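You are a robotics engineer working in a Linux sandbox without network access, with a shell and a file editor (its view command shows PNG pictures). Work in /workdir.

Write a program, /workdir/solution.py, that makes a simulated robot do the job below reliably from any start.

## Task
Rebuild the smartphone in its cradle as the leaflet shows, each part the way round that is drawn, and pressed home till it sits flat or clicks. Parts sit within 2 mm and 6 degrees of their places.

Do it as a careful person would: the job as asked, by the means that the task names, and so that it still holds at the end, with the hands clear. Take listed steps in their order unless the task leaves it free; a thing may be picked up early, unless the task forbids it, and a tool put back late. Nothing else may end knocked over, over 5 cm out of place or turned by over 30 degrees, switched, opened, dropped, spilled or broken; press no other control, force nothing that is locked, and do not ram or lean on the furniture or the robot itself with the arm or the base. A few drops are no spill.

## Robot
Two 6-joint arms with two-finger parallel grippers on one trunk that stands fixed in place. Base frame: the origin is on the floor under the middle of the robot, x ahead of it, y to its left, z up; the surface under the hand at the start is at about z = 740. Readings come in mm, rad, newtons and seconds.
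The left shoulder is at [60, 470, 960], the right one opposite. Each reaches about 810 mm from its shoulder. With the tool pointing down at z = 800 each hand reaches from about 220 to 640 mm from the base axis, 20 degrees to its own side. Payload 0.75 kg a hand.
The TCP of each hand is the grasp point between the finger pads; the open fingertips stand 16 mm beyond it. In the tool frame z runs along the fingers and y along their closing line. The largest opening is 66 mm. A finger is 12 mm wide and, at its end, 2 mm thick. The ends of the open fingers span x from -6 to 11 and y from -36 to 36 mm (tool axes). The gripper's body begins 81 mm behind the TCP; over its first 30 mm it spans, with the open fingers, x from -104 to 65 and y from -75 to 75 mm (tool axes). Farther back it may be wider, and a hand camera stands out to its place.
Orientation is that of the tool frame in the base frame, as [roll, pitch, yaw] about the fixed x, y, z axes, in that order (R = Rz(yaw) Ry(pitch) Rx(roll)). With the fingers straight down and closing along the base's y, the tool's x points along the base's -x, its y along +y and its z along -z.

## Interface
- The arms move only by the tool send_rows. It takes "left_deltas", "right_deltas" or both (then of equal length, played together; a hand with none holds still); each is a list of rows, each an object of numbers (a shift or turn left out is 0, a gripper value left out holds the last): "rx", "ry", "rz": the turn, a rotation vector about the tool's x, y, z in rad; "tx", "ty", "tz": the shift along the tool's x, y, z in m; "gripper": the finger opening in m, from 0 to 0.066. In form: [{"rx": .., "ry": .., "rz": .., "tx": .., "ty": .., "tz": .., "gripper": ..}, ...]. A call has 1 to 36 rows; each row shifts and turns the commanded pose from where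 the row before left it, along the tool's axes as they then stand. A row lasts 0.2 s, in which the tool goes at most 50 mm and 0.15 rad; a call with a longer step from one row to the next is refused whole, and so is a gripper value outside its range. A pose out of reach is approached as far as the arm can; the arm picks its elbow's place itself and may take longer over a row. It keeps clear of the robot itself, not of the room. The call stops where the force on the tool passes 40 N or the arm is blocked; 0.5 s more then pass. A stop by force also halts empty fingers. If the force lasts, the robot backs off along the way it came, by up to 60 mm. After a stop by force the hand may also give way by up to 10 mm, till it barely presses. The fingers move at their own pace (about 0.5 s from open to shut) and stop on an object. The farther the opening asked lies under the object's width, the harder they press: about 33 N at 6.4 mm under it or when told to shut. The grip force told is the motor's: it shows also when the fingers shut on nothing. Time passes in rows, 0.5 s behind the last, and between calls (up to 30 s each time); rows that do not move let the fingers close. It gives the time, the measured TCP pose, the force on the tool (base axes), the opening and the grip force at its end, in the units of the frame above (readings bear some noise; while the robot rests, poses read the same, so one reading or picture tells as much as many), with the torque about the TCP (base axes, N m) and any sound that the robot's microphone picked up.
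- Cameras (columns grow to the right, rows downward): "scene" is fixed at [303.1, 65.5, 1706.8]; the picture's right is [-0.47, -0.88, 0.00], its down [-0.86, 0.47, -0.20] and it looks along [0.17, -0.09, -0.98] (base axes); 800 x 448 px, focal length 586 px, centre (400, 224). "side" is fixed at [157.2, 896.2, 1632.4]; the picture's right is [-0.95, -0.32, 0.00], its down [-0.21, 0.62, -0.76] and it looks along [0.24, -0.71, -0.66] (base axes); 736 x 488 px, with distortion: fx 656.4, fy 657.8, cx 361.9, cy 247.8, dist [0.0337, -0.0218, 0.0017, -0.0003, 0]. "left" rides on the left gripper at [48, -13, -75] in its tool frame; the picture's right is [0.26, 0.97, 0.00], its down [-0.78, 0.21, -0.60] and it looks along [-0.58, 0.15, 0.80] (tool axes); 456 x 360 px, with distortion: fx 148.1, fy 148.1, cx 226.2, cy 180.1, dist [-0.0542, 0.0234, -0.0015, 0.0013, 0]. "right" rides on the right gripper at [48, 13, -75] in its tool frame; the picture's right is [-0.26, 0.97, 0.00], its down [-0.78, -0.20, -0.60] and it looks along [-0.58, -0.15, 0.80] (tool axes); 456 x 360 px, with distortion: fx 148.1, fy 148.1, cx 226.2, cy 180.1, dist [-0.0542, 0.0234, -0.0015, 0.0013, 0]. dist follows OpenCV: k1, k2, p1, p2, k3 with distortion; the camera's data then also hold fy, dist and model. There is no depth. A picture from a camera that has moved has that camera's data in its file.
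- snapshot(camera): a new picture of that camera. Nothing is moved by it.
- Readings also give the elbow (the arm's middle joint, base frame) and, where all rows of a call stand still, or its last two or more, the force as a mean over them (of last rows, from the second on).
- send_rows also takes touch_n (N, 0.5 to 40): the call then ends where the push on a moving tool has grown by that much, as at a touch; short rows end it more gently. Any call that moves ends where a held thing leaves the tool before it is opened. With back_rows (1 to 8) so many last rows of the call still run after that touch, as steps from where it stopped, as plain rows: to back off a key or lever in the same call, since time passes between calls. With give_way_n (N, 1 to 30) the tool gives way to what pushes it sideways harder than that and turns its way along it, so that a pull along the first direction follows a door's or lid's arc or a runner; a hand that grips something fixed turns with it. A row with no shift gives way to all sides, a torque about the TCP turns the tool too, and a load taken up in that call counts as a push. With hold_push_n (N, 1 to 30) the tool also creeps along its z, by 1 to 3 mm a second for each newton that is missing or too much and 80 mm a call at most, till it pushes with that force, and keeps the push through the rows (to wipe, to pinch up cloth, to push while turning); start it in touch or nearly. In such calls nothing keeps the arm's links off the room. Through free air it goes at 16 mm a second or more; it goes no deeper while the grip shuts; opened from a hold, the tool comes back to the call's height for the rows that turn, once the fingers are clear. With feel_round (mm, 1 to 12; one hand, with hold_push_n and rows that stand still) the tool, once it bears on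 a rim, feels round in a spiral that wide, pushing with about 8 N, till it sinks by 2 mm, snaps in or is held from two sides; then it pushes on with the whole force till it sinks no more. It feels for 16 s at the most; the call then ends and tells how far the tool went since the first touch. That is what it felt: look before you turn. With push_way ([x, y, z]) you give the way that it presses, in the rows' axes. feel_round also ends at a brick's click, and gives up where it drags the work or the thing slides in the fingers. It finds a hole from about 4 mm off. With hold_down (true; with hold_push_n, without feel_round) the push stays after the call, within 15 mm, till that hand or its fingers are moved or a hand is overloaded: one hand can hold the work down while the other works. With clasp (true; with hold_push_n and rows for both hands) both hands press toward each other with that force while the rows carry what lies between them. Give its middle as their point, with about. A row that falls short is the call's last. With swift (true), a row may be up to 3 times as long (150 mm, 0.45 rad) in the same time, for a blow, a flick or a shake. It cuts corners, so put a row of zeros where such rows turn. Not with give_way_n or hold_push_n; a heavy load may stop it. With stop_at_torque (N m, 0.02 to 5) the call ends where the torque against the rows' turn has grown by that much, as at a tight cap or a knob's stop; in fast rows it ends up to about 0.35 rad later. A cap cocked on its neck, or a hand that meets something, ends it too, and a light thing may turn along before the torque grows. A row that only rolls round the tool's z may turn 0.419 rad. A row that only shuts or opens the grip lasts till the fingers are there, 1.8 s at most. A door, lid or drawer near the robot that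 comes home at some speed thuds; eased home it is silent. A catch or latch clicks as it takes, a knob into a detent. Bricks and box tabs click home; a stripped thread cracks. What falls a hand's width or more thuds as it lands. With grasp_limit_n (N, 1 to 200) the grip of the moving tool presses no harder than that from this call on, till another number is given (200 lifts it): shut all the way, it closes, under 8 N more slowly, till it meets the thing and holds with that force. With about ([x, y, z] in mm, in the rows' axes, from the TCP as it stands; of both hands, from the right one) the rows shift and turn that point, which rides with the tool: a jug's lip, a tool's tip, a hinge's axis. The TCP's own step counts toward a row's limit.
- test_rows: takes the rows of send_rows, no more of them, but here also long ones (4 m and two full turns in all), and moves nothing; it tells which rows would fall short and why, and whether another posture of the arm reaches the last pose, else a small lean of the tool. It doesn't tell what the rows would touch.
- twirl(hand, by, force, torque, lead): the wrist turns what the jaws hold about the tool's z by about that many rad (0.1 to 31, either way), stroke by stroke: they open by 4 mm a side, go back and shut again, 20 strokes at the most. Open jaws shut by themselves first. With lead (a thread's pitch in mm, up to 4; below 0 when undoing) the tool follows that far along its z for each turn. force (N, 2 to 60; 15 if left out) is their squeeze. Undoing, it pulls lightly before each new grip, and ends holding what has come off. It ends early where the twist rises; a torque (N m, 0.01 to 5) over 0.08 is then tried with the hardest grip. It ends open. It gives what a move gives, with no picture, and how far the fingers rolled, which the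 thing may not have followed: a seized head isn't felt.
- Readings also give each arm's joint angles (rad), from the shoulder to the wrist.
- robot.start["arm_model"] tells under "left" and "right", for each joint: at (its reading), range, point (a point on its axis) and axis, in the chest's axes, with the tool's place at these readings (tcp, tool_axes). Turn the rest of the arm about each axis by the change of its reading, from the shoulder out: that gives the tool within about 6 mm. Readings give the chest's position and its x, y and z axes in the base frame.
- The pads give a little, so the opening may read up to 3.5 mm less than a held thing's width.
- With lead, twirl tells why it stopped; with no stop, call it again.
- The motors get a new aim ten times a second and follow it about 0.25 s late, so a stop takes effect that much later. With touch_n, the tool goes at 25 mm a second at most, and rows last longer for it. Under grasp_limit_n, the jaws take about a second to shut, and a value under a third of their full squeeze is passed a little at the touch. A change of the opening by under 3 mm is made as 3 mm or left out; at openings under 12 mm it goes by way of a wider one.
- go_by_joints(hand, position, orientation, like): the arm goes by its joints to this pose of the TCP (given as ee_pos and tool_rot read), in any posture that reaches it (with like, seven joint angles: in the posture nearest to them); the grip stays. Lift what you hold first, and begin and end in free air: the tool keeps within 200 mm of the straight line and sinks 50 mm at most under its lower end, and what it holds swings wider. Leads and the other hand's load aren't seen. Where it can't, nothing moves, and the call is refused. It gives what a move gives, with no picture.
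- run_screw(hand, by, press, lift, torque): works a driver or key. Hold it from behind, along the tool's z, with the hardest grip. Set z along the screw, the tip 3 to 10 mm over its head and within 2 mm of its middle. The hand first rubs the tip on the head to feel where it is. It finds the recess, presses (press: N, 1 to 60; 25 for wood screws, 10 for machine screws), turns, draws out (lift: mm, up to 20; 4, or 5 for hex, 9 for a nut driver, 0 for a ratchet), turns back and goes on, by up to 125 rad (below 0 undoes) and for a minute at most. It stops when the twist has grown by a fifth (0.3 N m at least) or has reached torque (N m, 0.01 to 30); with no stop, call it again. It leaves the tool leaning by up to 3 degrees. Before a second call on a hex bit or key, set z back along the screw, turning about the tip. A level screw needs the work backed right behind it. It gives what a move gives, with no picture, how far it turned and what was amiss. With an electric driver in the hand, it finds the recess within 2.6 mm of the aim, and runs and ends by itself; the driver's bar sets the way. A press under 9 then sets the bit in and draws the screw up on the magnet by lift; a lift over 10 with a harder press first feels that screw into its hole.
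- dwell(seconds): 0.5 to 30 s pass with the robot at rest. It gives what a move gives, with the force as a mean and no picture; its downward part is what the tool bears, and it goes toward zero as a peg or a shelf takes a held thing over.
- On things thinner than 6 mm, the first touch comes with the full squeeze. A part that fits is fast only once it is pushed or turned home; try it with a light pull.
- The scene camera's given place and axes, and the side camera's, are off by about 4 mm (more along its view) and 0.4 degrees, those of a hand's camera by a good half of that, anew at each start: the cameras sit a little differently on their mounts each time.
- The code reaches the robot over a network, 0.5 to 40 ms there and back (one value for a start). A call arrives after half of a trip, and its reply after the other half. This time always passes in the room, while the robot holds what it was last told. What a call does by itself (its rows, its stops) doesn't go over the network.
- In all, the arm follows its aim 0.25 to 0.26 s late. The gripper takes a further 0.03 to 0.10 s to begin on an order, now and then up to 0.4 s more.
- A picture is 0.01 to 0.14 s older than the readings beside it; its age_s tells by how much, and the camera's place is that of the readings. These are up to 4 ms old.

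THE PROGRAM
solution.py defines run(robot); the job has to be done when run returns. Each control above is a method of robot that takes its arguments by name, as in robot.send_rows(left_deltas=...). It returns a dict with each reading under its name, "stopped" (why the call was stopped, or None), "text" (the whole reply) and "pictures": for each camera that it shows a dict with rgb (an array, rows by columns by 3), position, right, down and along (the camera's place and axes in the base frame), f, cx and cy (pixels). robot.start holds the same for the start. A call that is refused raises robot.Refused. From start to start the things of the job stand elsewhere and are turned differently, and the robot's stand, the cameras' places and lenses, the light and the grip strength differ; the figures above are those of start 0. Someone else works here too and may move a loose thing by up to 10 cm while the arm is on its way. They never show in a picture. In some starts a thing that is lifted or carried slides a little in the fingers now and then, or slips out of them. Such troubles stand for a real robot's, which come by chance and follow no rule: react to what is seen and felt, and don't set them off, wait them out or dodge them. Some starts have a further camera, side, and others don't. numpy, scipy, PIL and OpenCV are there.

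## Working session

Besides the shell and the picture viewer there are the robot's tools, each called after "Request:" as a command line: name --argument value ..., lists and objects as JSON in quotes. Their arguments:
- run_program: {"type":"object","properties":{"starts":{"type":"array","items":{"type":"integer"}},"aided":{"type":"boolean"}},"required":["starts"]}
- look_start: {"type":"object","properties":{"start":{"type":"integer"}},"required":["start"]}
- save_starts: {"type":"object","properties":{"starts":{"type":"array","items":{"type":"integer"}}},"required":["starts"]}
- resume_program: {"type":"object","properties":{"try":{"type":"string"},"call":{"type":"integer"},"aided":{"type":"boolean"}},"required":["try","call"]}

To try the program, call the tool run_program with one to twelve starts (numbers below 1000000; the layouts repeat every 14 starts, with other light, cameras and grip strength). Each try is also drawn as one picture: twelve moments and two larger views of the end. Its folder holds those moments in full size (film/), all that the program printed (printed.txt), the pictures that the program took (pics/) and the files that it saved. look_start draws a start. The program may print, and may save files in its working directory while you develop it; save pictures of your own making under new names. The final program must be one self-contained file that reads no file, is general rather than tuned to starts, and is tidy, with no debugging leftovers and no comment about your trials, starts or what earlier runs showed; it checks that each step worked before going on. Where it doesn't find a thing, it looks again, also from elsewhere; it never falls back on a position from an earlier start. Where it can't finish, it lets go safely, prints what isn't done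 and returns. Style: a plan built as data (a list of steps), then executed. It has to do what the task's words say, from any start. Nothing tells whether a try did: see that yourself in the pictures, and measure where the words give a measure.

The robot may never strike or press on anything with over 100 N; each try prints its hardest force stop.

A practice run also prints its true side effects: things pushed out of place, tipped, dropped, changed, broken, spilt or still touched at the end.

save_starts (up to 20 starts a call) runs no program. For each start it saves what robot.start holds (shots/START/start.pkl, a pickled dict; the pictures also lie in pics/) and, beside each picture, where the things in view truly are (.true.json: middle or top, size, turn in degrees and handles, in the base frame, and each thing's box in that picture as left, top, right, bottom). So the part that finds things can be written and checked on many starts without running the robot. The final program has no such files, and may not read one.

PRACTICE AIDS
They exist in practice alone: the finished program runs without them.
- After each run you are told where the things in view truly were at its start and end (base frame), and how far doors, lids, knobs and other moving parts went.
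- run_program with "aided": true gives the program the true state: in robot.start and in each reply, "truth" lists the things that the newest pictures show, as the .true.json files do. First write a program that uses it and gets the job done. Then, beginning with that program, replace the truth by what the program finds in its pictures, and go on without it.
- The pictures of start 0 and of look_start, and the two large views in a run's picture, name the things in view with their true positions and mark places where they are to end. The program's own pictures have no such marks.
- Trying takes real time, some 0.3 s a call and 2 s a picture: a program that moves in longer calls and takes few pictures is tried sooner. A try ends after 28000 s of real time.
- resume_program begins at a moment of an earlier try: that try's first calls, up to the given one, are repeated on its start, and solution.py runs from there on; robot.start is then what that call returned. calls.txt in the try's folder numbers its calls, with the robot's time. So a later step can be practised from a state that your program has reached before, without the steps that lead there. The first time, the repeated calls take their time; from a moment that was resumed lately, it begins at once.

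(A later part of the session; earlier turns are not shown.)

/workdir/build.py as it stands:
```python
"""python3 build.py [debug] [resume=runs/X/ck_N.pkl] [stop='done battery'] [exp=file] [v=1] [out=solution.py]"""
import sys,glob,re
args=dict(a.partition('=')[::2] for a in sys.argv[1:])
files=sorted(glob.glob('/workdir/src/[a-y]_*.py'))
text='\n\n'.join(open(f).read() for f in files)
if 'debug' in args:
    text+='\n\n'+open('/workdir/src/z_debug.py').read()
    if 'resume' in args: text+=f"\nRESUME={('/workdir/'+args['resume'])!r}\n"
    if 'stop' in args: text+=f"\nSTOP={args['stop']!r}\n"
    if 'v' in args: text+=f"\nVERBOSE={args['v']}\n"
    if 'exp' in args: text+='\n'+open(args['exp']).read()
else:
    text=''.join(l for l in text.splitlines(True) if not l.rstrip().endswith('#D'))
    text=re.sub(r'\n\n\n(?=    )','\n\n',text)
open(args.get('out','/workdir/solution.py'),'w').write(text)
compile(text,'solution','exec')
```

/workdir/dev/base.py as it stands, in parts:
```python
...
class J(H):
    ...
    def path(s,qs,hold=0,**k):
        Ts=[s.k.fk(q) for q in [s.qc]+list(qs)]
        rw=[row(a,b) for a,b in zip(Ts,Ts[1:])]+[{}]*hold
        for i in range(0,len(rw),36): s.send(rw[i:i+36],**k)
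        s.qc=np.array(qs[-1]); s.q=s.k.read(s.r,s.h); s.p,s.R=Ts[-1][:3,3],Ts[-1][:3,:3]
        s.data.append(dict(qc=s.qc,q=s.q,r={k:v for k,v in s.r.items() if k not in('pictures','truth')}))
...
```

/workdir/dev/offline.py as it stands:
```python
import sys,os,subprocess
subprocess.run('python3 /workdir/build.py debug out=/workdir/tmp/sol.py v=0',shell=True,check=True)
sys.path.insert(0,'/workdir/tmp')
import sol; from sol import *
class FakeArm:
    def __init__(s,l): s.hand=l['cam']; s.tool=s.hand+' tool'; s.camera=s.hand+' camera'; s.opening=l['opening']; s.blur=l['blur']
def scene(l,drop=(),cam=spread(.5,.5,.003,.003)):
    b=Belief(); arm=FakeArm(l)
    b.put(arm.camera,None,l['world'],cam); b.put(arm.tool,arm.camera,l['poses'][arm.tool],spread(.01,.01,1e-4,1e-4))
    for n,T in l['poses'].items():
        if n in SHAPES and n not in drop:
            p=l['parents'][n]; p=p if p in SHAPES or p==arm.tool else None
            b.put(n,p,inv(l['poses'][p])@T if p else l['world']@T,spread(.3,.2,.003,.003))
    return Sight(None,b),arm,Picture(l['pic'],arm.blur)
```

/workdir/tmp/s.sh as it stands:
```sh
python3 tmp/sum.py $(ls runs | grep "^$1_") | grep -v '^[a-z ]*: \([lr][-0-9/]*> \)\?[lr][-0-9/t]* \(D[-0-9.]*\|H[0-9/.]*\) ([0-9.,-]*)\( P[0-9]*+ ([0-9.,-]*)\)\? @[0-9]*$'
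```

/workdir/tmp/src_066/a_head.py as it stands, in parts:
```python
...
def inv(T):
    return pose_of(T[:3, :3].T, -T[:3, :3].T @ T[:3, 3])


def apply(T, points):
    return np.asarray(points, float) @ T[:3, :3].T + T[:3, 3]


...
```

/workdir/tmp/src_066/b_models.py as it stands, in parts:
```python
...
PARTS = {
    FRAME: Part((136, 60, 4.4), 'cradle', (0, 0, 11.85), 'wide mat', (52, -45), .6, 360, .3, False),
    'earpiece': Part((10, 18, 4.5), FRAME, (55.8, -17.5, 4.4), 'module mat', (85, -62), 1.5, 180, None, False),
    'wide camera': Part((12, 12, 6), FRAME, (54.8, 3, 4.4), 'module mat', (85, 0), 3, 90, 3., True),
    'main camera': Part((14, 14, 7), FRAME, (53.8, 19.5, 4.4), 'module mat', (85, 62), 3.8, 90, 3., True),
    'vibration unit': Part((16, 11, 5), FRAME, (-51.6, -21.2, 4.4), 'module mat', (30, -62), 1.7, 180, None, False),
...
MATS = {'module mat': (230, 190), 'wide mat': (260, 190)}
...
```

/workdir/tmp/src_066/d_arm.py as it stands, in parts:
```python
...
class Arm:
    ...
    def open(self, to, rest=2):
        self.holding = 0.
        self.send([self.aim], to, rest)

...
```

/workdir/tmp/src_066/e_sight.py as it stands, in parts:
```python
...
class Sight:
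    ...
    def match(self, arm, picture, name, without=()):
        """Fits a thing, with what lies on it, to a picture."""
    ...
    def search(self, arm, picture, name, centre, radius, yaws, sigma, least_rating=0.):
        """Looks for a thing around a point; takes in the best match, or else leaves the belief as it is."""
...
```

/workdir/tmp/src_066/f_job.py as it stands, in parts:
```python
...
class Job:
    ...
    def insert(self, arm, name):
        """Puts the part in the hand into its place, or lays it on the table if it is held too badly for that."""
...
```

View /workdir/tmp/v.png

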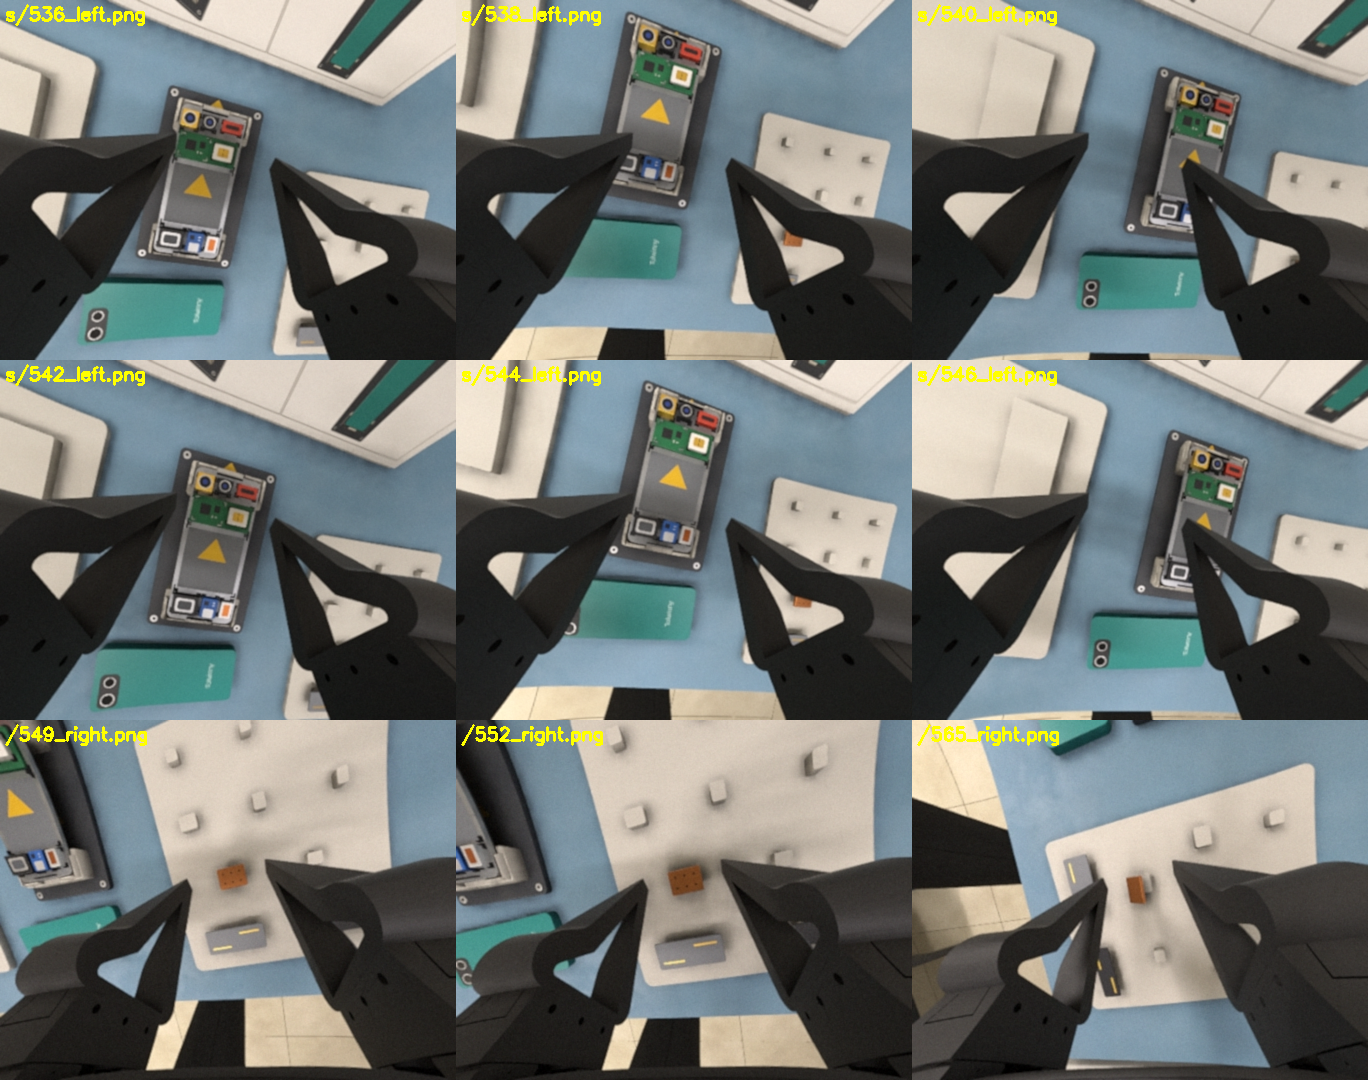

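```bash
cd /workdir && python3 build.py debug v=-1 && python3 - <<'EOF'
import cv2
im=cv2.imread('/workdir/runs/067_start70/pics/565_right.png')
cv2.imwrite('/workdir/tmp/v.png',cv2.resize(im[140:200,195:265],None,fx=8,fy=8,interpolation=cv2.INTER_CUBIC))
EOF
```

```text
(no output)
```

View /workdir/tmp/v.png

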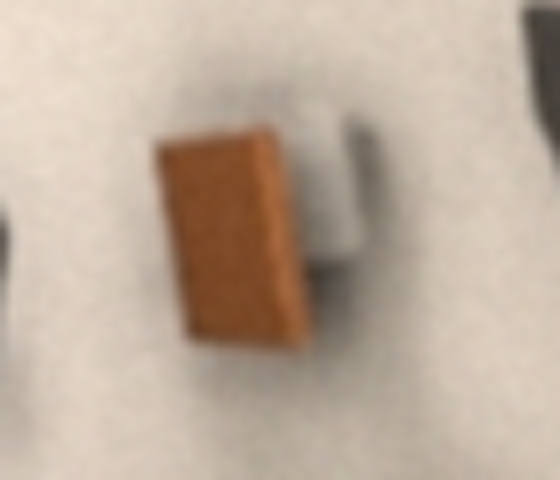

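Request:
run_program --starts '[70]' --aided true

```text
start 70: the program ran to its end; ended at 1482 s after 876 calls; force stops 0; side effects: none; picture: runs/068_start70/film.png
truly, at the start (base frame, mm): screen frame middle [553.0, 212.0, 756.0], turned -92.0 degrees; earpiece middle [559.0, -226.0, 755.0], turned -86.0 degrees; loudspeaker middle [496.0, -106.0, 756.0], turned -86.0 degrees; vibration unit middle [504.0, -230.0, 756.0], turned -86.0 degrees; main board middle [416.0, 217.0, 755.0], turned -92.0 degrees; flat battery pack middle [420.0, 307.0, 756.0], turned -92.0 degrees; main camera middle [551.0, -103.0, 756.0], turned -86.0 degrees; wide camera middle [555.0, -164.0, 756.0], turned -86.0 degrees; charging socket block middle [500.0, -168.0, 756.0], turned -86.0 degrees; chip shield middle [443.0, -137.0, 754.0], turned -86.0 degrees; card reader middle [447.0, -207.0, 754.0], turned -86.0 degrees; board cover middle [385.0, -131.0, 754.0], turned -86.0 degrees; speaker cover middle [391.0, -220.0, 754.0], turned -86.0 degrees; back cover middle [400.0, 62.0, 744.0], turned 5.0 degrees; module mat middle [470.0, -170.0, 746.0], turned -86.0 degrees; wide plug middle [354.0, -458.0, 744.0], turned -90.0 degrees
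truly, at the end (base frame, mm): screen frame middle [540.0, 45.0, 761.0], turned -90.0 degrees; earpiece middle [596.0, 28.0, 764.0], turned -90.0 degrees; loudspeaker middle [488.0, 61.0, 765.0], turned -90.0 degrees; vibration unit middle [488.0, 24.0, 765.0], turned -90.0 degrees; main board middle [572.0, 45.0, 764.0], turned -90.0 degrees; flat battery pack middle [529.0, 45.0, 765.0], turned -90.0 degrees; main camera middle [594.0, 65.0, 766.0], turned -89.0 degrees; wide camera middle [595.0, 48.0, 765.0], turned -90.0 degrees; charging socket block middle [489.0, 40.0, 765.0], turned -89.0 degrees; chip shield middle [572.0, 57.0, 766.0], turned -91.0 degrees; card reader middle [572.0, 31.0, 766.0], turned -90.0 degrees; board cover middle [572.0, 45.0, 768.0], turned -90.0 degrees; speaker cover middle [489.0, 45.0, 768.0], turned -90.0 degrees; back cover middle [540.0, 45.0, 766.0], turned -90.0 degrees; wide plug middle [354.0, -458.0, 744.0], turned -90.0 degrees; wide parts mat middle [503.0, 259.0, 746.0], turned -92.0 degrees
FINISHED
END calls 876 pictures 203 cpu 156
```

```bash
cd /workdir && sh tmp/s.sh 068; grep -n -A14 "LEG chip shield" runs/068_start70/trace.txt | grep -v " run " | cut -c1-200 | head -50; for r in runs/0[56]*; do grep -H -A1 "CK [0-9]* dropped" $r/trace.txt 2>/dev/null | grep dropped | cut -c1-170; done
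```

```text
== 068_start70
main boar: l0/36t0 D-6.0 D-3.0 D-1.4 SHIFT l0/36t0 D-0.2 (0.3,0.1) @475
 FINISHED END calls 876 pictures 203 cpu 156
1024:LEG chip shield right cost 6.7 heading 0 lean 28 to [400. -40.   0.]
1026-  picture 126 t=919.6
1027-   see r module mat      like 0.84 sup 0.59 shift [-0.54  0.13 -0.39] [-5. -1. -1.] chi 2.0 blur 0.82
1028-   ends chip shield [1.71 2.37]
1029-   see r chip shield     like 0.91 sup 0.86 shift [ 0.6  -0.38  0.01] [0. 0. 2.] chi 1.4 blur 0.80
1030-   OFFSET chip shield [-127.55 -193.42  -12.67    5.33    0.03   72.66]
1033-  picture 127 t=923.8
1034-   see r module mat      like 0.81 sup 0.59 shift [ 0.02  0.26 -0.25] [-4.  2.  2.] chi 2.5 blur 0.89
1035-   see r chip shield     like 0.83 sup 0.82 shift [ 0.03 -0.19 -0.01] [-0. -0. -1.] chi 1.0 blur 0.84
1036-   OFFSET chip shield [-127.5  -193.6   -12.68    5.18    0.02   71.37]
--
1055:LEG chip shield left cost 0.5 heading 0 lean 36 tilt [0. 0.]
1057-  picture 130 t=952.8
1058-   see l module mat      like 0.84 sup 0.64 shift [ 0.03 -0.5  -0.45] [-8.  0.  2.] chi 3.3 blur 0.87
1059-   see l back cover      like 0.94 sup 0.83 shift [-0.1  -0.18  0.86] [ 1. -4. -1.] chi 3.2 blur 0.88
1060-  picture 131 t=952.8
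1061-   see l module mat      like 0.84 sup 0.63 shift [-0.    0.06 -0.11] [-3. -0.  0.] chi 2.6 blur 0.91
1062-   ends chip shield [1.87 2.47]
1063-   see l chip shield     like 0.98 sup 0.93 shift [-0.01 -0.28  0.06] [-0.  0.  7.] chi 0.3 blur 0.91
1064-   OFFSET chip shield [-180.46  -97.14  -25.09    3.16   -2.3    17.06]
1067-  picture 132 t=957.2
1068-   see l module mat      like 0.81 sup 0.61 shift [-0.56 -0.08 -0.39] [-1.  2.  0.] chi 2.5 blur 0.81
1069-   see l chip shield     like 0.96 sup 0.90 shift [ 0.01 -0.01 -0.09] [-0.  0. -3.] chi 0.4 blur 0.86
runs/056_start50/trace.txt:CK 22 dropped screen frame t=49 truth [473.0, 67.0, 747.0] yaw -78.0 tilt 7 [740.0, 755.0]
runs/056_start50/trace.txt:CK 469 dropped battery t=726 truth [530.0, -57.0, 766.0] yaw -91.0 tilt 2 [762.0, 770.0]
runs/058_start55/trace.txt:CK 409 dropped main board t=679 truth [578.0, 99.0, 753.0] yaw -82.0 tilt 26 [740.0, 766.0]
runs/058_start55/trace.txt:CK 933 dropped board cover t=1551 truth [519.0, 25.0, 768.0] yaw -90.0 tilt 0 [767.0, 769.0]
runs/058_start57/trace.txt:CK 681 dropped board cover t=1144 truth [529.0, 28.0, 768.0] yaw -87.0 tilt 0 [767.0, 769.0]
runs/061_start65/trace.txt:CK 588 dropped speaker cover t=1004 truth [433.0, 65.0, 741.0] yaw -87.0 tilt 0 [740.0, 742.0]
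runs/061_start69/trace.txt:CK 386 dropped card reader t=656 truth [372.0, -33.0, 741.0] yaw 56.0 tilt 180 [740.0, 743.0]
```

```bash
cd /workdir && cat > solution.py <<'EOF'
def run(robot):
    print([l for l in robot.start['text'].split('\n') if not l.startswith(('left_', 'chest', 'truth', 'right_joint', 'right_elbow'))])
    print([t for t in robot.snapshot(camera='right')['truth'] if 'shield' in t['name']])
EOF
```

```text
(no output)
```

Request:
resume_program --try "067_start70" --call 509 --aided true

```text
start 70: the program ran to its end; ended at 842 s after 1 calls; force stops 0; side effects: none; picture: runs/069_start70/film.png
truly, at the start (base frame, mm): screen frame middle [553.0, 212.0, 756.0], turned -92.0 degrees; earpiece middle [559.0, -226.0, 755.0], turned -86.0 degrees; loudspeaker middle [496.0, -106.0, 756.0], turned -86.0 degrees; vibration unit middle [504.0, -230.0, 756.0], turned -86.0 degrees; main board middle [416.0, 217.0, 755.0], turned -92.0 degrees; flat battery pack middle [420.0, 307.0, 756.0], turned -92.0 degrees; main camera middle [551.0, -103.0, 756.0], turned -86.0 degrees; wide camera middle [555.0, -164.0, 756.0], turned -86.0 degrees; charging socket block middle [500.0, -168.0, 756.0], turned -86.0 degrees; chip shield middle [443.0, -137.0, 754.0], turned -86.0 degrees; card reader middle [447.0, -207.0, 754.0], turned -86.0 degrees; board cover middle [385.0, -131.0, 754.0], turned -86.0 degrees; speaker cover middle [391.0, -220.0, 754.0], turned -86.0 degrees; back cover middle [400.0, 62.0, 744.0], turned 5.0 degrees; module mat middle [470.0, -170.0, 746.0], turned -86.0 degrees; wide plug middle [354.0, -458.0, 744.0], turned -90.0 degrees
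truly, at the end (base frame, mm): screen frame middle [540.0, 45.0, 761.0], turned -90.0 degrees; earpiece middle [596.0, 28.0, 764.0], turned -90.0 degrees; loudspeaker middle [488.0, 61.0, 765.0], turned -90.0 degrees; vibration unit middle [488.0, 24.0, 765.0], turned -90.0 degrees; main board middle [572.0, 45.0, 764.0], turned -90.0 degrees; flat battery pack middle [420.0, 307.0, 756.0], turned -92.0 degrees; main camera middle [594.0, 65.0, 766.0], turned -90.0 degrees; wide camera middle [595.0, 48.0, 765.0], turned -91.0 degrees; charging socket block middle [488.0, 40.0, 765.0], turned -90.0 degrees; chip shield middle [434.0, -142.0, 753.0], turned 90.0 degrees; card reader middle [572.0, 31.0, 766.0], turned -90.0 degrees; board cover middle [385.0, -131.0, 754.0], turned -86.0 degrees; speaker cover middle [391.0, -220.0, 754.0], turned -86.0 degrees; back cover middle [400.0, 62.0, 744.0], turned 5.0 degrees; module mat middle [470.0, -170.0, 746.0], turned -86.0 degrees; wide parts mat middle [503.0, 259.0, 746.0], turned -92.0 degrees
['time_s: 842.5', 'right_ee_pos: [438.4, -140.7, 793.6]', 'right_tool_rot: [3.126, -0.468, 0.077]', 'right_wrist_force: [0.5, 2.5, -5.0]', 'right_wrist_torque: [0.09, -0.06, 0.0]', 'right_grip_width: 41.9', 'right_grasp_force: 0.0', "right joints allow a turn about the tool's z of: [4.887, -1.047]"]
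[{'name': 'chip shield', 'centre': [434.0, -142.0, 753.0], 'size': [24.0, 18.0, 3.0], 'yaw': 90.0, 'tilt': 142, 'foot_top_z': [746.0, 761.0]}]
```

Request:
resume_program --try "067_start70" --call 506 --aided true

```text
start 70: the program ran to its end; ended at 838 s after 1 calls; force stops 0; side effects: none; picture: runs/070_start70/film.png
truly, at the start (base frame, mm): screen frame middle [553.0, 212.0, 756.0], turned -92.0 degrees; earpiece middle [559.0, -226.0, 755.0], turned -86.0 degrees; loudspeaker middle [496.0, -106.0, 756.0], turned -86.0 degrees; vibration unit middle [504.0, -230.0, 756.0], turned -86.0 degrees; main board middle [416.0, 217.0, 755.0], turned -92.0 degrees; flat battery pack middle [420.0, 307.0, 756.0], turned -92.0 degrees; main camera middle [551.0, -103.0, 756.0], turned -86.0 degrees; wide camera middle [555.0, -164.0, 756.0], turned -86.0 degrees; charging socket block middle [500.0, -168.0, 756.0], turned -86.0 degrees; chip shield middle [443.0, -137.0, 754.0], turned -86.0 degrees; card reader middle [447.0, -207.0, 754.0], turned -86.0 degrees; board cover middle [385.0, -131.0, 754.0], turned -86.0 degrees; speaker cover middle [391.0, -220.0, 754.0], turned -86.0 degrees; back cover middle [400.0, 62.0, 744.0], turned 5.0 degrees; module mat middle [470.0, -170.0, 746.0], turned -86.0 degrees; wide plug middle [354.0, -458.0, 744.0], turned -90.0 degrees
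truly, at the end (base frame, mm): screen frame middle [540.0, 45.0, 761.0], turned -90.0 degrees; earpiece middle [596.0, 28.0, 764.0], turned -90.0 degrees; loudspeaker middle [488.0, 61.0, 765.0], turned -90.0 degrees; vibration unit middle [488.0, 24.0, 765.0], turned -90.0 degrees; main board middle [572.0, 45.0, 764.0], turned -90.0 degrees; flat battery pack middle [420.0, 307.0, 756.0], turned -92.0 degrees; main camera middle [594.0, 65.0, 766.0], turned -90.0 degrees; wide camera middle [595.0, 48.0, 765.0], turned -91.0 degrees; charging socket block middle [488.0, 40.0, 765.0], turned -90.0 degrees; chip shield middle [443.0, -137.0, 754.0], turned -86.0 degrees; card reader middle [572.0, 31.0, 766.0], turned -90.0 degrees; board cover middle [385.0, -131.0, 754.0], turned -86.0 degrees; speaker cover middle [391.0, -220.0, 754.0], turned -86.0 degrees; back cover middle [400.0, 62.0, 744.0], turned 5.0 degrees; module mat middle [470.0, -170.0, 746.0], turned -86.0 degrees; wide parts mat middle [503.0, 259.0, 746.0], turned -92.0 degrees
['time_s: 837.5', 'right_ee_pos: [437.6, -140.2, 767.7]', 'right_tool_rot: [3.129, -0.468, 0.082]', 'right_wrist_force: [-4.8, -4.2, 2.4]', 'right_wrist_torque: [0.05, 0.01, 0.03]', 'right_grip_width: 41.8', 'right_grasp_force: 0.0', "right joints allow a turn about the tool's z of: [4.887, -1.222]"]
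[{'name': 'chip shield', 'centre': [443.0, -137.0, 754.0], 'size': [24.0, 18.0, 3.0], 'yaw': -86.0, 'tilt': 0, 'foot_top_z': [753.0, 756.0]}]
```

Request:
resume_program --try "067_start70" --call 507 --aided true

```text
start 70: the program ran to its end; ended at 839 s after 1 calls; force stops 0; side effects: sp right board is still touched; sp shield is still touched; picture: runs/071_start70/film.png
truly, at the start (base frame, mm): screen frame middle [553.0, 212.0, 756.0], turned -92.0 degrees; earpiece middle [559.0, -226.0, 755.0], turned -86.0 degrees; loudspeaker middle [496.0, -106.0, 756.0], turned -86.0 degrees; vibration unit middle [504.0, -230.0, 756.0], turned -86.0 degrees; main board middle [416.0, 217.0, 755.0], turned -92.0 degrees; flat battery pack middle [420.0, 307.0, 756.0], turned -92.0 degrees; main camera middle [551.0, -103.0, 756.0], turned -86.0 degrees; wide camera middle [555.0, -164.0, 756.0], turned -86.0 degrees; charging socket block middle [500.0, -168.0, 756.0], turned -86.0 degrees; chip shield middle [443.0, -137.0, 754.0], turned -86.0 degrees; card reader middle [447.0, -207.0, 754.0], turned -86.0 degrees; board cover middle [385.0, -131.0, 754.0], turned -86.0 degrees; speaker cover middle [391.0, -220.0, 754.0], turned -86.0 degrees; back cover middle [400.0, 62.0, 744.0], turned 5.0 degrees; module mat middle [470.0, -170.0, 746.0], turned -86.0 degrees; wide plug middle [354.0, -458.0, 744.0], turned -90.0 degrees
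truly, at the end (base frame, mm): screen frame middle [540.0, 45.0, 761.0], turned -90.0 degrees; earpiece middle [596.0, 28.0, 764.0], turned -90.0 degrees; loudspeaker middle [488.0, 61.0, 765.0], turned -90.0 degrees; vibration unit middle [488.0, 24.0, 765.0], turned -90.0 degrees; main board middle [572.0, 45.0, 764.0], turned -90.0 degrees; flat battery pack middle [420.0, 307.0, 756.0], turned -92.0 degrees; main camera middle [594.0, 65.0, 766.0], turned -90.0 degrees; wide camera middle [595.0, 48.0, 765.0], turned -91.0 degrees; charging socket block middle [488.0, 40.0, 765.0], turned -90.0 degrees; chip shield middle [437.0, -137.0, 764.0], turned 65.0 degrees; card reader middle [572.0, 31.0, 766.0], turned -90.0 degrees; board cover middle [385.0, -131.0, 754.0], turned -86.0 degrees; speaker cover middle [391.0, -220.0, 754.0], turned -86.0 degrees; back cover middle [400.0, 62.0, 744.0], turned 5.0 degrees; module mat middle [470.0, -170.0, 746.0], turned -86.0 degrees; wide parts mat middle [503.0, 259.0, 746.0], turned -92.0 degrees
['time_s: 839.4', 'right_ee_pos: [437.9, -140.3, 767.6]', 'right_tool_rot: [3.128, -0.466, 0.078]', 'right_wrist_force: [-4.0, -5.7, 2.1]', 'right_mean force: [-4.26, -5.42, 2.47]', 'right_wrist_torque: [0.06, -0.04, 0.04]', 'right_grip_width: 19.9', 'right_grasp_force: 0.6', "right joints allow a turn about the tool's z of: [4.887, -1.222]"]
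[{'name': 'chip shield', 'centre': [437.0, -137.0, 764.0], 'size': [24.0, 18.0, 3.0], 'yaw': 65.0, 'tilt': 124, 'foot_top_z': [753.0, 775.0]}]
```

```bash
cd /workdir && ls runs/070_start70/pics runs/071_start70/pics | tail -8; python3 - <<'EOF'
import cv2,glob,numpy as np
ims=[cv2.imread(sorted(glob.glob(f'/workdir/runs/{r}_start70/pics/*right.png'))[-1]) for r in ('070','071')]
cv2.imwrite('/workdir/tmp/v.png',np.hstack([cv2.resize(im[105:205,170:290],None,fx=5,fy=5,interpolation=cv2.INTER_CUBIC) for im in ims]))
EOF
```

```text
runs/070_start70/pics:
561_right.json
561_right.png

runs/071_start70/pics:
563_right.json
563_right.png
```

View /workdir/tmp/v.png

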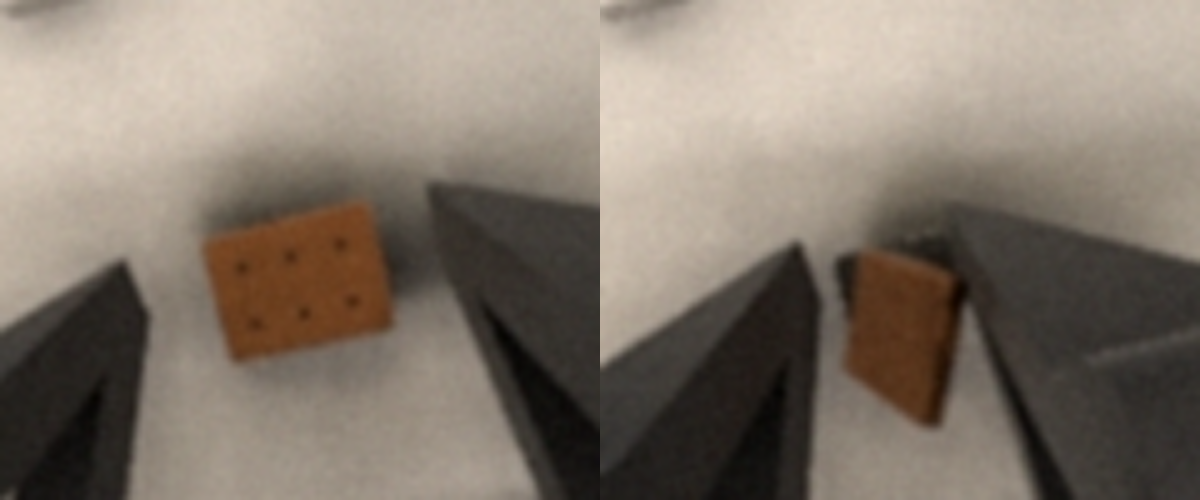

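```bash
cd /workdir && cat > tmp/pk1.py <<'EOF'
import sys; sys.path.insert(0,'/workdir/dev')
from offline import *
import glob,re,collections
by=collections.defaultdict(list); fails=[]
for d in sorted(sum((glob.glob(f'runs/{p}_*') for p in sys.argv[1:]),[])):
    try: L=pickle.load(open(d+'/log.pkl','rb'))
    except Exception: continue
    name=None
    for line in open(d+'/trace.txt'):
        m=re.match(r'LEG (.*?) (left|right) cost',line)
        if m: name=m.group(1); leg=line.strip()
        m=re.search(r'shut \[(.*)\] width ([\d.]+) of (\d+)',line)
        if m and not -2.2<float(m.group(2))-float(m.group(3))<1: fails.append((d[5:],leg[4:80],m.group(0)))
    for a,b,c in zip(L,L[1:],L[2:]):
        for n,p in b['parents'].items():
            if n in PARTS and (p or '').endswith('tool') and not (a['parents'][n] or '').endswith('tool') and c['parents'][n]==p:
                T=inv(c['poses'][n])@c['poses'][p]   # tool in part
                w=c['opening']/2
                tips=[apply(T,[(x,s*w,16.6) for x in (-1.5,8.4)])[:,2].min() for s in (-1,1)]
                by[n,'stand' if a['parents'][n] in MATS else 'table' if a['parents'][n] is None else 'phone'].append(tips+[T[0,3]])
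for k in sorted(by):
    a=np.array(by[k]); m=a[:,:2].mean(1); d=np.abs(a[:,0]-a[:,1])
    print('%-16s %-6s n=%3d bite %.1f: mean %.2f sd %.2f [%.1f %.1f] highest tip %.1f  diff %.2f max %.1f'%(*k,len(a),PARTS[k[0]].bite,m.mean(),m.std(),m.min(),m.max(),a[:,:2].max(),d.mean(),d.max()))
for f in fails: print(*f)
EOF
python3 tmp/pk1.py 056 057 058 061 068
```

```text
back cover       phone  n=  3 bite 4.0: mean 4.54 sd 0.29 [4.1 4.8] highest tip 8.5  diff 2.50 max 7.3
back cover       table  n= 27 bite 4.0: mean 4.47 sd 1.18 [2.4 7.9] highest tip 8.0  diff 0.80 max 6.4
battery          phone  n=  1 bite 1.8: mean 1.81 sd 0.00 [1.8 1.8] highest tip 2.0  diff 0.39 max 0.4
battery          stand  n= 16 bite 1.8: mean 0.97 sd 0.83 [-1.0 2.3] highest tip 2.4  diff 0.72 max 2.2
battery          table  n= 12 bite 1.8: mean 1.89 sd 0.33 [1.4 2.6] highest tip 3.0  diff 0.43 max 1.8
board cover      stand  n= 18 bite -1.3: mean -0.74 sd 0.70 [-2.6 0.1] highest tip 1.6  diff 0.84 max 3.5
board cover      table  n= 13 bite -1.3: mean 1.03 sd 0.38 [0.3 1.6] highest tip 3.3  diff 1.77 max 4.0
card reader      stand  n= 11 bite 0.3: mean 0.48 sd 0.35 [-0.2 1.1] highest tip 1.2  diff 0.16 max 0.4
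card reader      table  n= 44 bite 0.3: mean 1.13 sd 0.44 [0.4 2.2] highest tip 2.3  diff 0.14 max 0.4
charging socket  stand  n= 27 bite 2.3: mean 2.91 sd 0.44 [2.1 3.9] highest tip 3.9  diff 0.13 max 0.3
charging socket  table  n=  2 bite 2.3: mean 3.52 sd 0.04 [3.5 3.6] highest tip 3.6  diff 0.11 max 0.2
chip shield      stand  n= 16 bite 0.3: mean 0.78 sd 0.51 [-0.2 1.5] highest tip 1.5  diff 0.13 max 0.5
chip shield      table  n= 15 bite 0.3: mean 1.10 sd 0.48 [0.4 2.0] highest tip 2.3  diff 0.47 max 1.1
earpiece         phone  n=  1 bite 1.5: mean 2.17 sd 0.00 [2.2 2.2] highest tip 2.6  diff 0.81 max 0.8
earpiece         stand  n= 11 bite 1.5: mean 1.95 sd 0.53 [1.3 3.1] highest tip 3.1  diff 0.04 max 0.1
earpiece         table  n= 22 bite 1.5: mean 2.38 sd 0.56 [1.3 3.9] highest tip 4.0  diff 0.06 max 0.2
loudspeaker      stand  n= 27 bite 2.0: mean 2.11 sd 0.59 [0.7 3.3] highest tip 3.3  diff 0.21 max 0.6
loudspeaker      table  n=  5 bite 2.0: mean 3.04 sd 0.47 [2.2 3.5] highest tip 3.9  diff 0.54 max 0.9
main board       stand  n= 23 bite 0.4: mean 0.56 sd 0.67 [-0.8 1.8] highest tip 2.1  diff 0.74 max 2.4
main board       table  n=  9 bite 0.4: mean 1.03 sd 0.60 [-0.1 1.7] highest tip 2.4  diff 0.86 max 1.7
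main camera      stand  n= 10 bite 3.8: mean 4.45 sd 0.55 [3.3 5.2] highest tip 5.3  diff 0.03 max 0.1
main camera      table  n= 23 bite 3.8: mean 4.64 sd 0.37 [4.2 5.4] highest tip 5.4  diff 0.05 max 0.1
screen frame     stand  n= 23 bite 0.6: mean 0.91 sd 0.43 [0.4 1.7] highest tip 1.9  diff 0.40 max 0.8
screen frame     table  n=  6 bite 0.6: mean 0.91 sd 0.25 [0.6 1.4] highest tip 1.4  diff 0.09 max 0.2
speaker cover    phone  n=  1 bite -1.3: mean -0.01 sd 0.00 [-0.0 -0.0] highest tip 0.4  diff 0.90 max 0.9
speaker cover    stand  n= 25 bite -1.3: mean -1.51 sd 0.42 [-2.5 -0.7] highest tip 0.5  diff 1.22 max 4.0
speaker cover    table  n=  4 bite -1.3: mean 1.22 sd 0.74 [0.3 2.3] highest tip 2.6  diff 0.85 max 1.9
vibration unit   stand  n= 29 bite 1.7: mean 2.19 sd 0.39 [1.2 3.1] highest tip 3.2  diff 0.03 max 0.1
vibration unit   table  n=  3 bite 1.7: mean 2.17 sd 0.35 [1.7 2.6] highest tip 2.6  diff 0.00 max 0.0
wide camera      stand  n= 11 bite 3.0: mean 3.52 sd 0.52 [2.5 4.2] highest tip 4.2  diff 0.03 max 0.1
wide camera      table  n= 22 bite 3.0: mean 3.98 sd 0.49 [3.2 5.2] highest tip 5.2  diff 0.04 max 0.1
056_start45 chip shield right cost 6.0 heading 0 lean 28 to [400.   0.   0.] shut [-0.93 -1.91 -0.96] width 1.8 of 24
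056_start47 main board left cost 6.0 heading 0 lean 28 to [400.   0.   0.] shut [-1.23 -0.12 -0.71] width 30.8 of 53
056_start47 main board left cost 8.0 heading 0 lean 36 to [400.   0.   0.] shut [-0.81  1.16 -0.84] width 21.7 of 53
056_start47 main board left cost 9.4 heading 180 lean 28 to [380.    20.     0.52] shut [-1.68  0.08  0.06] width 0.0 of 53
056_start48 chip shield right cost 6.0 heading 0 lean 28 to [400.   0.   0.] shut [-0.65 -0.69  0.65] width 14.0 of 24
056_start50 speaker cover right cost 0.5 heading 0 lean 28 tilt [0. 0.] shut [-0.28 -0.05 -0.95] width 64.6 of 55
056_start50 speaker cover right cost 2.9 heading 0 lean 36 tilt [0. 0.] shut [ 1.13 -1.42 -1.04] width 65.3 of 55
056_start50 speaker cover right cost 5.5 heading -1 lean 23 tilt [0. 0.] shut [ 0.26 -1.59 -1.58] width 66.0 of 55
058_start55 main board left cost 14.2 heading 0 lean 36 tilt [0. 0.] shut [-0.92  2.04 -3.73] width 65.9 of 53
058_start55 main board left cost 4.7 heading 0 lean 28 tilt [0. 0.] shut [-2.47 -4.05 -0.92] width 48.6 of 53
058_start55 main board left cost 7.7 heading 0 lean 28 tilt [0. 0.] shut [-0.25  2.85 -2.96] width 47.9 of 53
058_start55 main board left cost 10.5 heading 0 lean 28 tilt [0. 0.] shut [-0.18  0.97 -2.75] width 50.4 of 53
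058_start55 main board left cost 12.8 heading 0 lean 28 tilt [0. 0.] shut [-0.07  2.58 -2.78] width 56.5 of 53
058_start55 main board left cost 14.9 heading 0 lean 20 tilt [0. 4.] shut [ 0.34  2.38 -3.53] width 48.6 of 53
058_start55 main board left cost 16.9 heading 0 lean 20 tilt [0. 4.] shut [-1.45 -1.09 -2.53] width 48.6 of 53
058_start55 main board left cost 19.6 heading 0 lean 28 tilt [0. 0.] shut [-1.09  1.96 -2.93] width 57.2 of 53
058_start57 board cover left cost 3.8 heading 0 lean 36 tilt [0. 0.] shut [ 0.31  0.15 -0.13] width 50.7 of 55
058_start57 board cover left cost 4.0 heading 0 lean 36 tilt [0. 0.] shut [ 0.17  0.51 -0.72] width 50.8 of 55
```

```bash
cd /workdir; for d in runs/0[2-6]*_start*; do awk -v d=$d '/^LEG/{leg=$0} /shut/ && leg ~ /chip shield/ {print substr(d,6), substr(leg,17,60), $0}' $d/trace.txt 2>/dev/null; done | grep -v "tilt" | awk '{w=$(NF-2); if (w<22) print "FAIL",$0; else n++} END{print n,"ok"}' | cut -c1-170
cat > solution.py <<'EOF'
def run(robot):
    def say(r):
        print(r['right_ee_pos'], r['right_grip_width'], r['right_grasp_force'], [(t['centre'], t['tilt'], t['yaw']) for t in robot.snapshot(camera='right')['truth'] if 'shield' in t['name']])
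    for g in (30, 27, 24, 21, 18):
        say(robot.send_rows(right_deltas=[{'gripper': g / 1000}, {}]))
EOF
```

```text
FAIL 048_start28 right cost 6.7 heading 90 lean 28 to [400. -40.   0.]    shut [-0.97  0.27 -0.14] width 16.8 of 18
FAIL 056_start45 right cost 6.0 heading 0 lean 28 to [400.   0.   0.]    shut [-0.93 -1.91 -0.96] width 1.8 of 24
FAIL 056_start48 right cost 6.0 heading 0 lean 28 to [400.   0.   0.]    shut [-0.65 -0.69  0.65] width 14.0 of 24
FAIL 056_start48 right cost 6.0 heading 90 lean 28 to [400.   0.   0.]    shut [-0.63  0.09 -0.05] width 16.8 of 18
FAIL 063_start68 left cost -36.2 heading 90 lean -44 to [382.33  19.34  -1.58    shut [-2.    0.17  0.23] width 16.9 of 18
FAIL 064_start60 left cost -35.6 heading 90 lean -44 to [399.69 -42.4    2.47    shut [ 0.47  0.91 -1.16] width 17.2 of 18
FAIL 064_start65 left cost -35.4 heading -90 lean -44 to [379.69  37.6   -0.1    shut [-1.61  0.69 -0.9 ] width 17.0 of 18
45 ok
```

Request:
resume_program --try "067_start70" --call 506 --aided true

```text
start 70: the program ran to its end; ended at 843 s after 10 calls; force stops 0; side effects: sp shield is still touched; picture: runs/072_start70/film.png
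truly, at the start (base frame, mm): screen frame middle [553.0, 212.0, 756.0], turned -92.0 degrees; earpiece middle [559.0, -226.0, 755.0], turned -86.0 degrees; loudspeaker middle [496.0, -106.0, 756.0], turned -86.0 degrees; vibration unit middle [504.0, -230.0, 756.0], turned -86.0 degrees; main board middle [416.0, 217.0, 755.0], turned -92.0 degrees; flat battery pack middle [420.0, 307.0, 756.0], turned -92.0 degrees; main camera middle [551.0, -103.0, 756.0], turned -86.0 degrees; wide camera middle [555.0, -164.0, 756.0], turned -86.0 degrees; charging socket block middle [500.0, -168.0, 756.0], turned -86.0 degrees; chip shield middle [443.0, -137.0, 754.0], turned -86.0 degrees; card reader middle [447.0, -207.0, 754.0], turned -86.0 degrees; board cover middle [385.0, -131.0, 754.0], turned -86.0 degrees; speaker cover middle [391.0, -220.0, 754.0], turned -86.0 degrees; back cover middle [400.0, 62.0, 744.0], turned 5.0 degrees; module mat middle [470.0, -170.0, 746.0], turned -86.0 degrees; wide plug middle [354.0, -458.0, 744.0], turned -90.0 degrees
truly, at the end (base frame, mm): screen frame middle [540.0, 45.0, 761.0], turned -90.0 degrees; earpiece middle [596.0, 28.0, 764.0], turned -90.0 degrees; loudspeaker middle [488.0, 61.0, 765.0], turned -90.0 degrees; vibration unit middle [488.0, 24.0, 765.0], turned -90.0 degrees; main board middle [572.0, 45.0, 764.0], turned -90.0 degrees; flat battery pack middle [420.0, 307.0, 756.0], turned -92.0 degrees; main camera middle [594.0, 65.0, 766.0], turned -90.0 degrees; wide camera middle [595.0, 48.0, 765.0], turned -91.0 degrees; charging socket block middle [488.0, 40.0, 765.0], turned -90.0 degrees; chip shield middle [444.0, -134.0, 757.0], turned -86.0 degrees; card reader middle [572.0, 31.0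, 766.0], turned -90.0 degrees; board cover middle [385.0, -131.0, 754.0], turned -86.0 degrees; speaker cover middle [391.0, -220.0, 754.0], turned -86.0 degrees; back cover middle [400.0, 62.0, 744.0], turned 5.0 degrees; module mat middle [470.0, -170.0, 746.0], turned -86.0 degrees; wide parts mat middle [503.0, 259.0, 746.0], turned -92.0 degrees
[438.0, -140.0, 767.7] 29.8 0.1 [([443.0, -137.0, 754.0], 0, -86.0)]
[437.8, -139.8, 767.7] 26.8 0.0 [([443.0, -136.0, 754.0], 0, -86.0)]
[439.0, -139.5, 768.0] 24.0 1.3 [([444.0, -135.0, 756.0], 7, -86.0)]
[439.4, -139.3, 768.4] 23.0 12.8 [([444.0, -135.0, 757.0], 8, -86.0)]
[439.5, -138.9, 768.4] 22.7 25.8 [([444.0, -134.0, 757.0], 8, -86.0)]
```

```bash
cd /workdir && python3 - <<'EOF'
import cv2,glob,numpy as np
fs=sorted(glob.glob('/workdir/runs/072_start70/pics/*right.png'))[-5:]
ims=[cv2.imread(f) for f in fs]
ims=[cv2.resize(im[125:195,185:275],None,fx=5,fy=5,interpolation=cv2.INTER_CUBIC) for im in ims]
g=lambda a:(255*(a/255.)**.6).astype(np.uint8)
cv2.imwrite('/workdir/tmp/v.png',g(np.vstack([np.hstack(ims[:3]),np.hstack(ims[3:]+[ims[0]*0])])))
EOF
```

```text
(no output)
```

View /workdir/tmp/v.png

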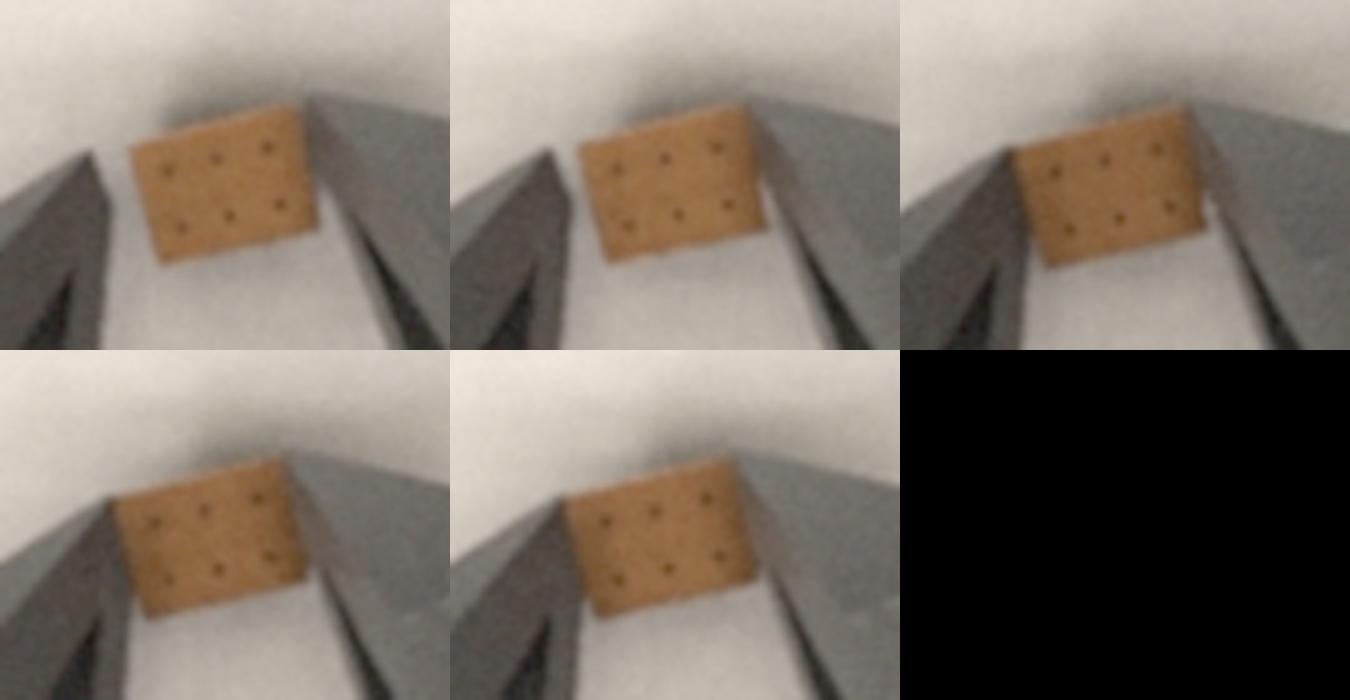

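```bash
cd /workdir && cat > solution.py <<'EOF'
def run(robot):
    def say(r):
        print(r['time_s'], r['right_ee_pos'], r['right_grip_width'], r['right_grasp_force'], [(t['centre'], t['tilt'], t['yaw']) for t in robot.snapshot(camera='right')['truth'] if 'shield' in t['name']])
    say(robot.send_rows(right_deltas=[{'gripper': g / 1000} for g in (32, 28.9, 25.8, 22.6, 19.5)] + [{}] * 3))
EOF
```

```text
(no output)
```

Request:
resume_program --try "067_start70" --call 506 --aided true

```text
start 70: the program ran to its end; ended at 840 s after 2 calls; force stops 0; side effects: sp shield is still touched; picture: runs/073_start70/film.png
truly, at the start (base frame, mm): screen frame middle [553.0, 212.0, 756.0], turned -92.0 degrees; earpiece middle [559.0, -226.0, 755.0], turned -86.0 degrees; loudspeaker middle [496.0, -106.0, 756.0], turned -86.0 degrees; vibration unit middle [504.0, -230.0, 756.0], turned -86.0 degrees; main board middle [416.0, 217.0, 755.0], turned -92.0 degrees; flat battery pack middle [420.0, 307.0, 756.0], turned -92.0 degrees; main camera middle [551.0, -103.0, 756.0], turned -86.0 degrees; wide camera middle [555.0, -164.0, 756.0], turned -86.0 degrees; charging socket block middle [500.0, -168.0, 756.0], turned -86.0 degrees; chip shield middle [443.0, -137.0, 754.0], turned -86.0 degrees; card reader middle [447.0, -207.0, 754.0], turned -86.0 degrees; board cover middle [385.0, -131.0, 754.0], turned -86.0 degrees; speaker cover middle [391.0, -220.0, 754.0], turned -86.0 degrees; back cover middle [400.0, 62.0, 744.0], turned 5.0 degrees; module mat middle [470.0, -170.0, 746.0], turned -86.0 degrees; wide plug middle [354.0, -458.0, 744.0], turned -90.0 degrees
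truly, at the end (base frame, mm): screen frame middle [540.0, 45.0, 761.0], turned -90.0 degrees; earpiece middle [596.0, 28.0, 764.0], turned -90.0 degrees; loudspeaker middle [488.0, 61.0, 765.0], turned -90.0 degrees; vibration unit middle [488.0, 24.0, 765.0], turned -90.0 degrees; main board middle [572.0, 45.0, 764.0], turned -90.0 degrees; flat battery pack middle [420.0, 307.0, 756.0], turned -92.0 degrees; main camera middle [594.0, 65.0, 766.0], turned -90.0 degrees; wide camera middle [595.0, 48.0, 765.0], turned -91.0 degrees; charging socket block middle [488.0, 40.0, 765.0], turned -90.0 degrees; chip shield middle [443.0, -135.0, 755.0], turned -87.0 degrees; card reader middle [572.0, 31.0, 766.0], turned -90.0 degrees; board cover middle [385.0, -131.0, 754.0], turned -86.0 degrees; speaker cover middle [391.0, -220.0, 754.0], turned -86.0 degrees; back cover middle [400.0, 62.0, 744.0], turned 5.0 degrees; module mat middle [470.0, -170.0, 746.0], turned -86.0 degrees; wide parts mat middle [503.0, 259.0, 746.0], turned -92.0 degrees
839.8 [438.4, -140.2, 767.6] 23.0 21.1 [([443.0, -135.0, 755.0], 1, -87.0)]
```

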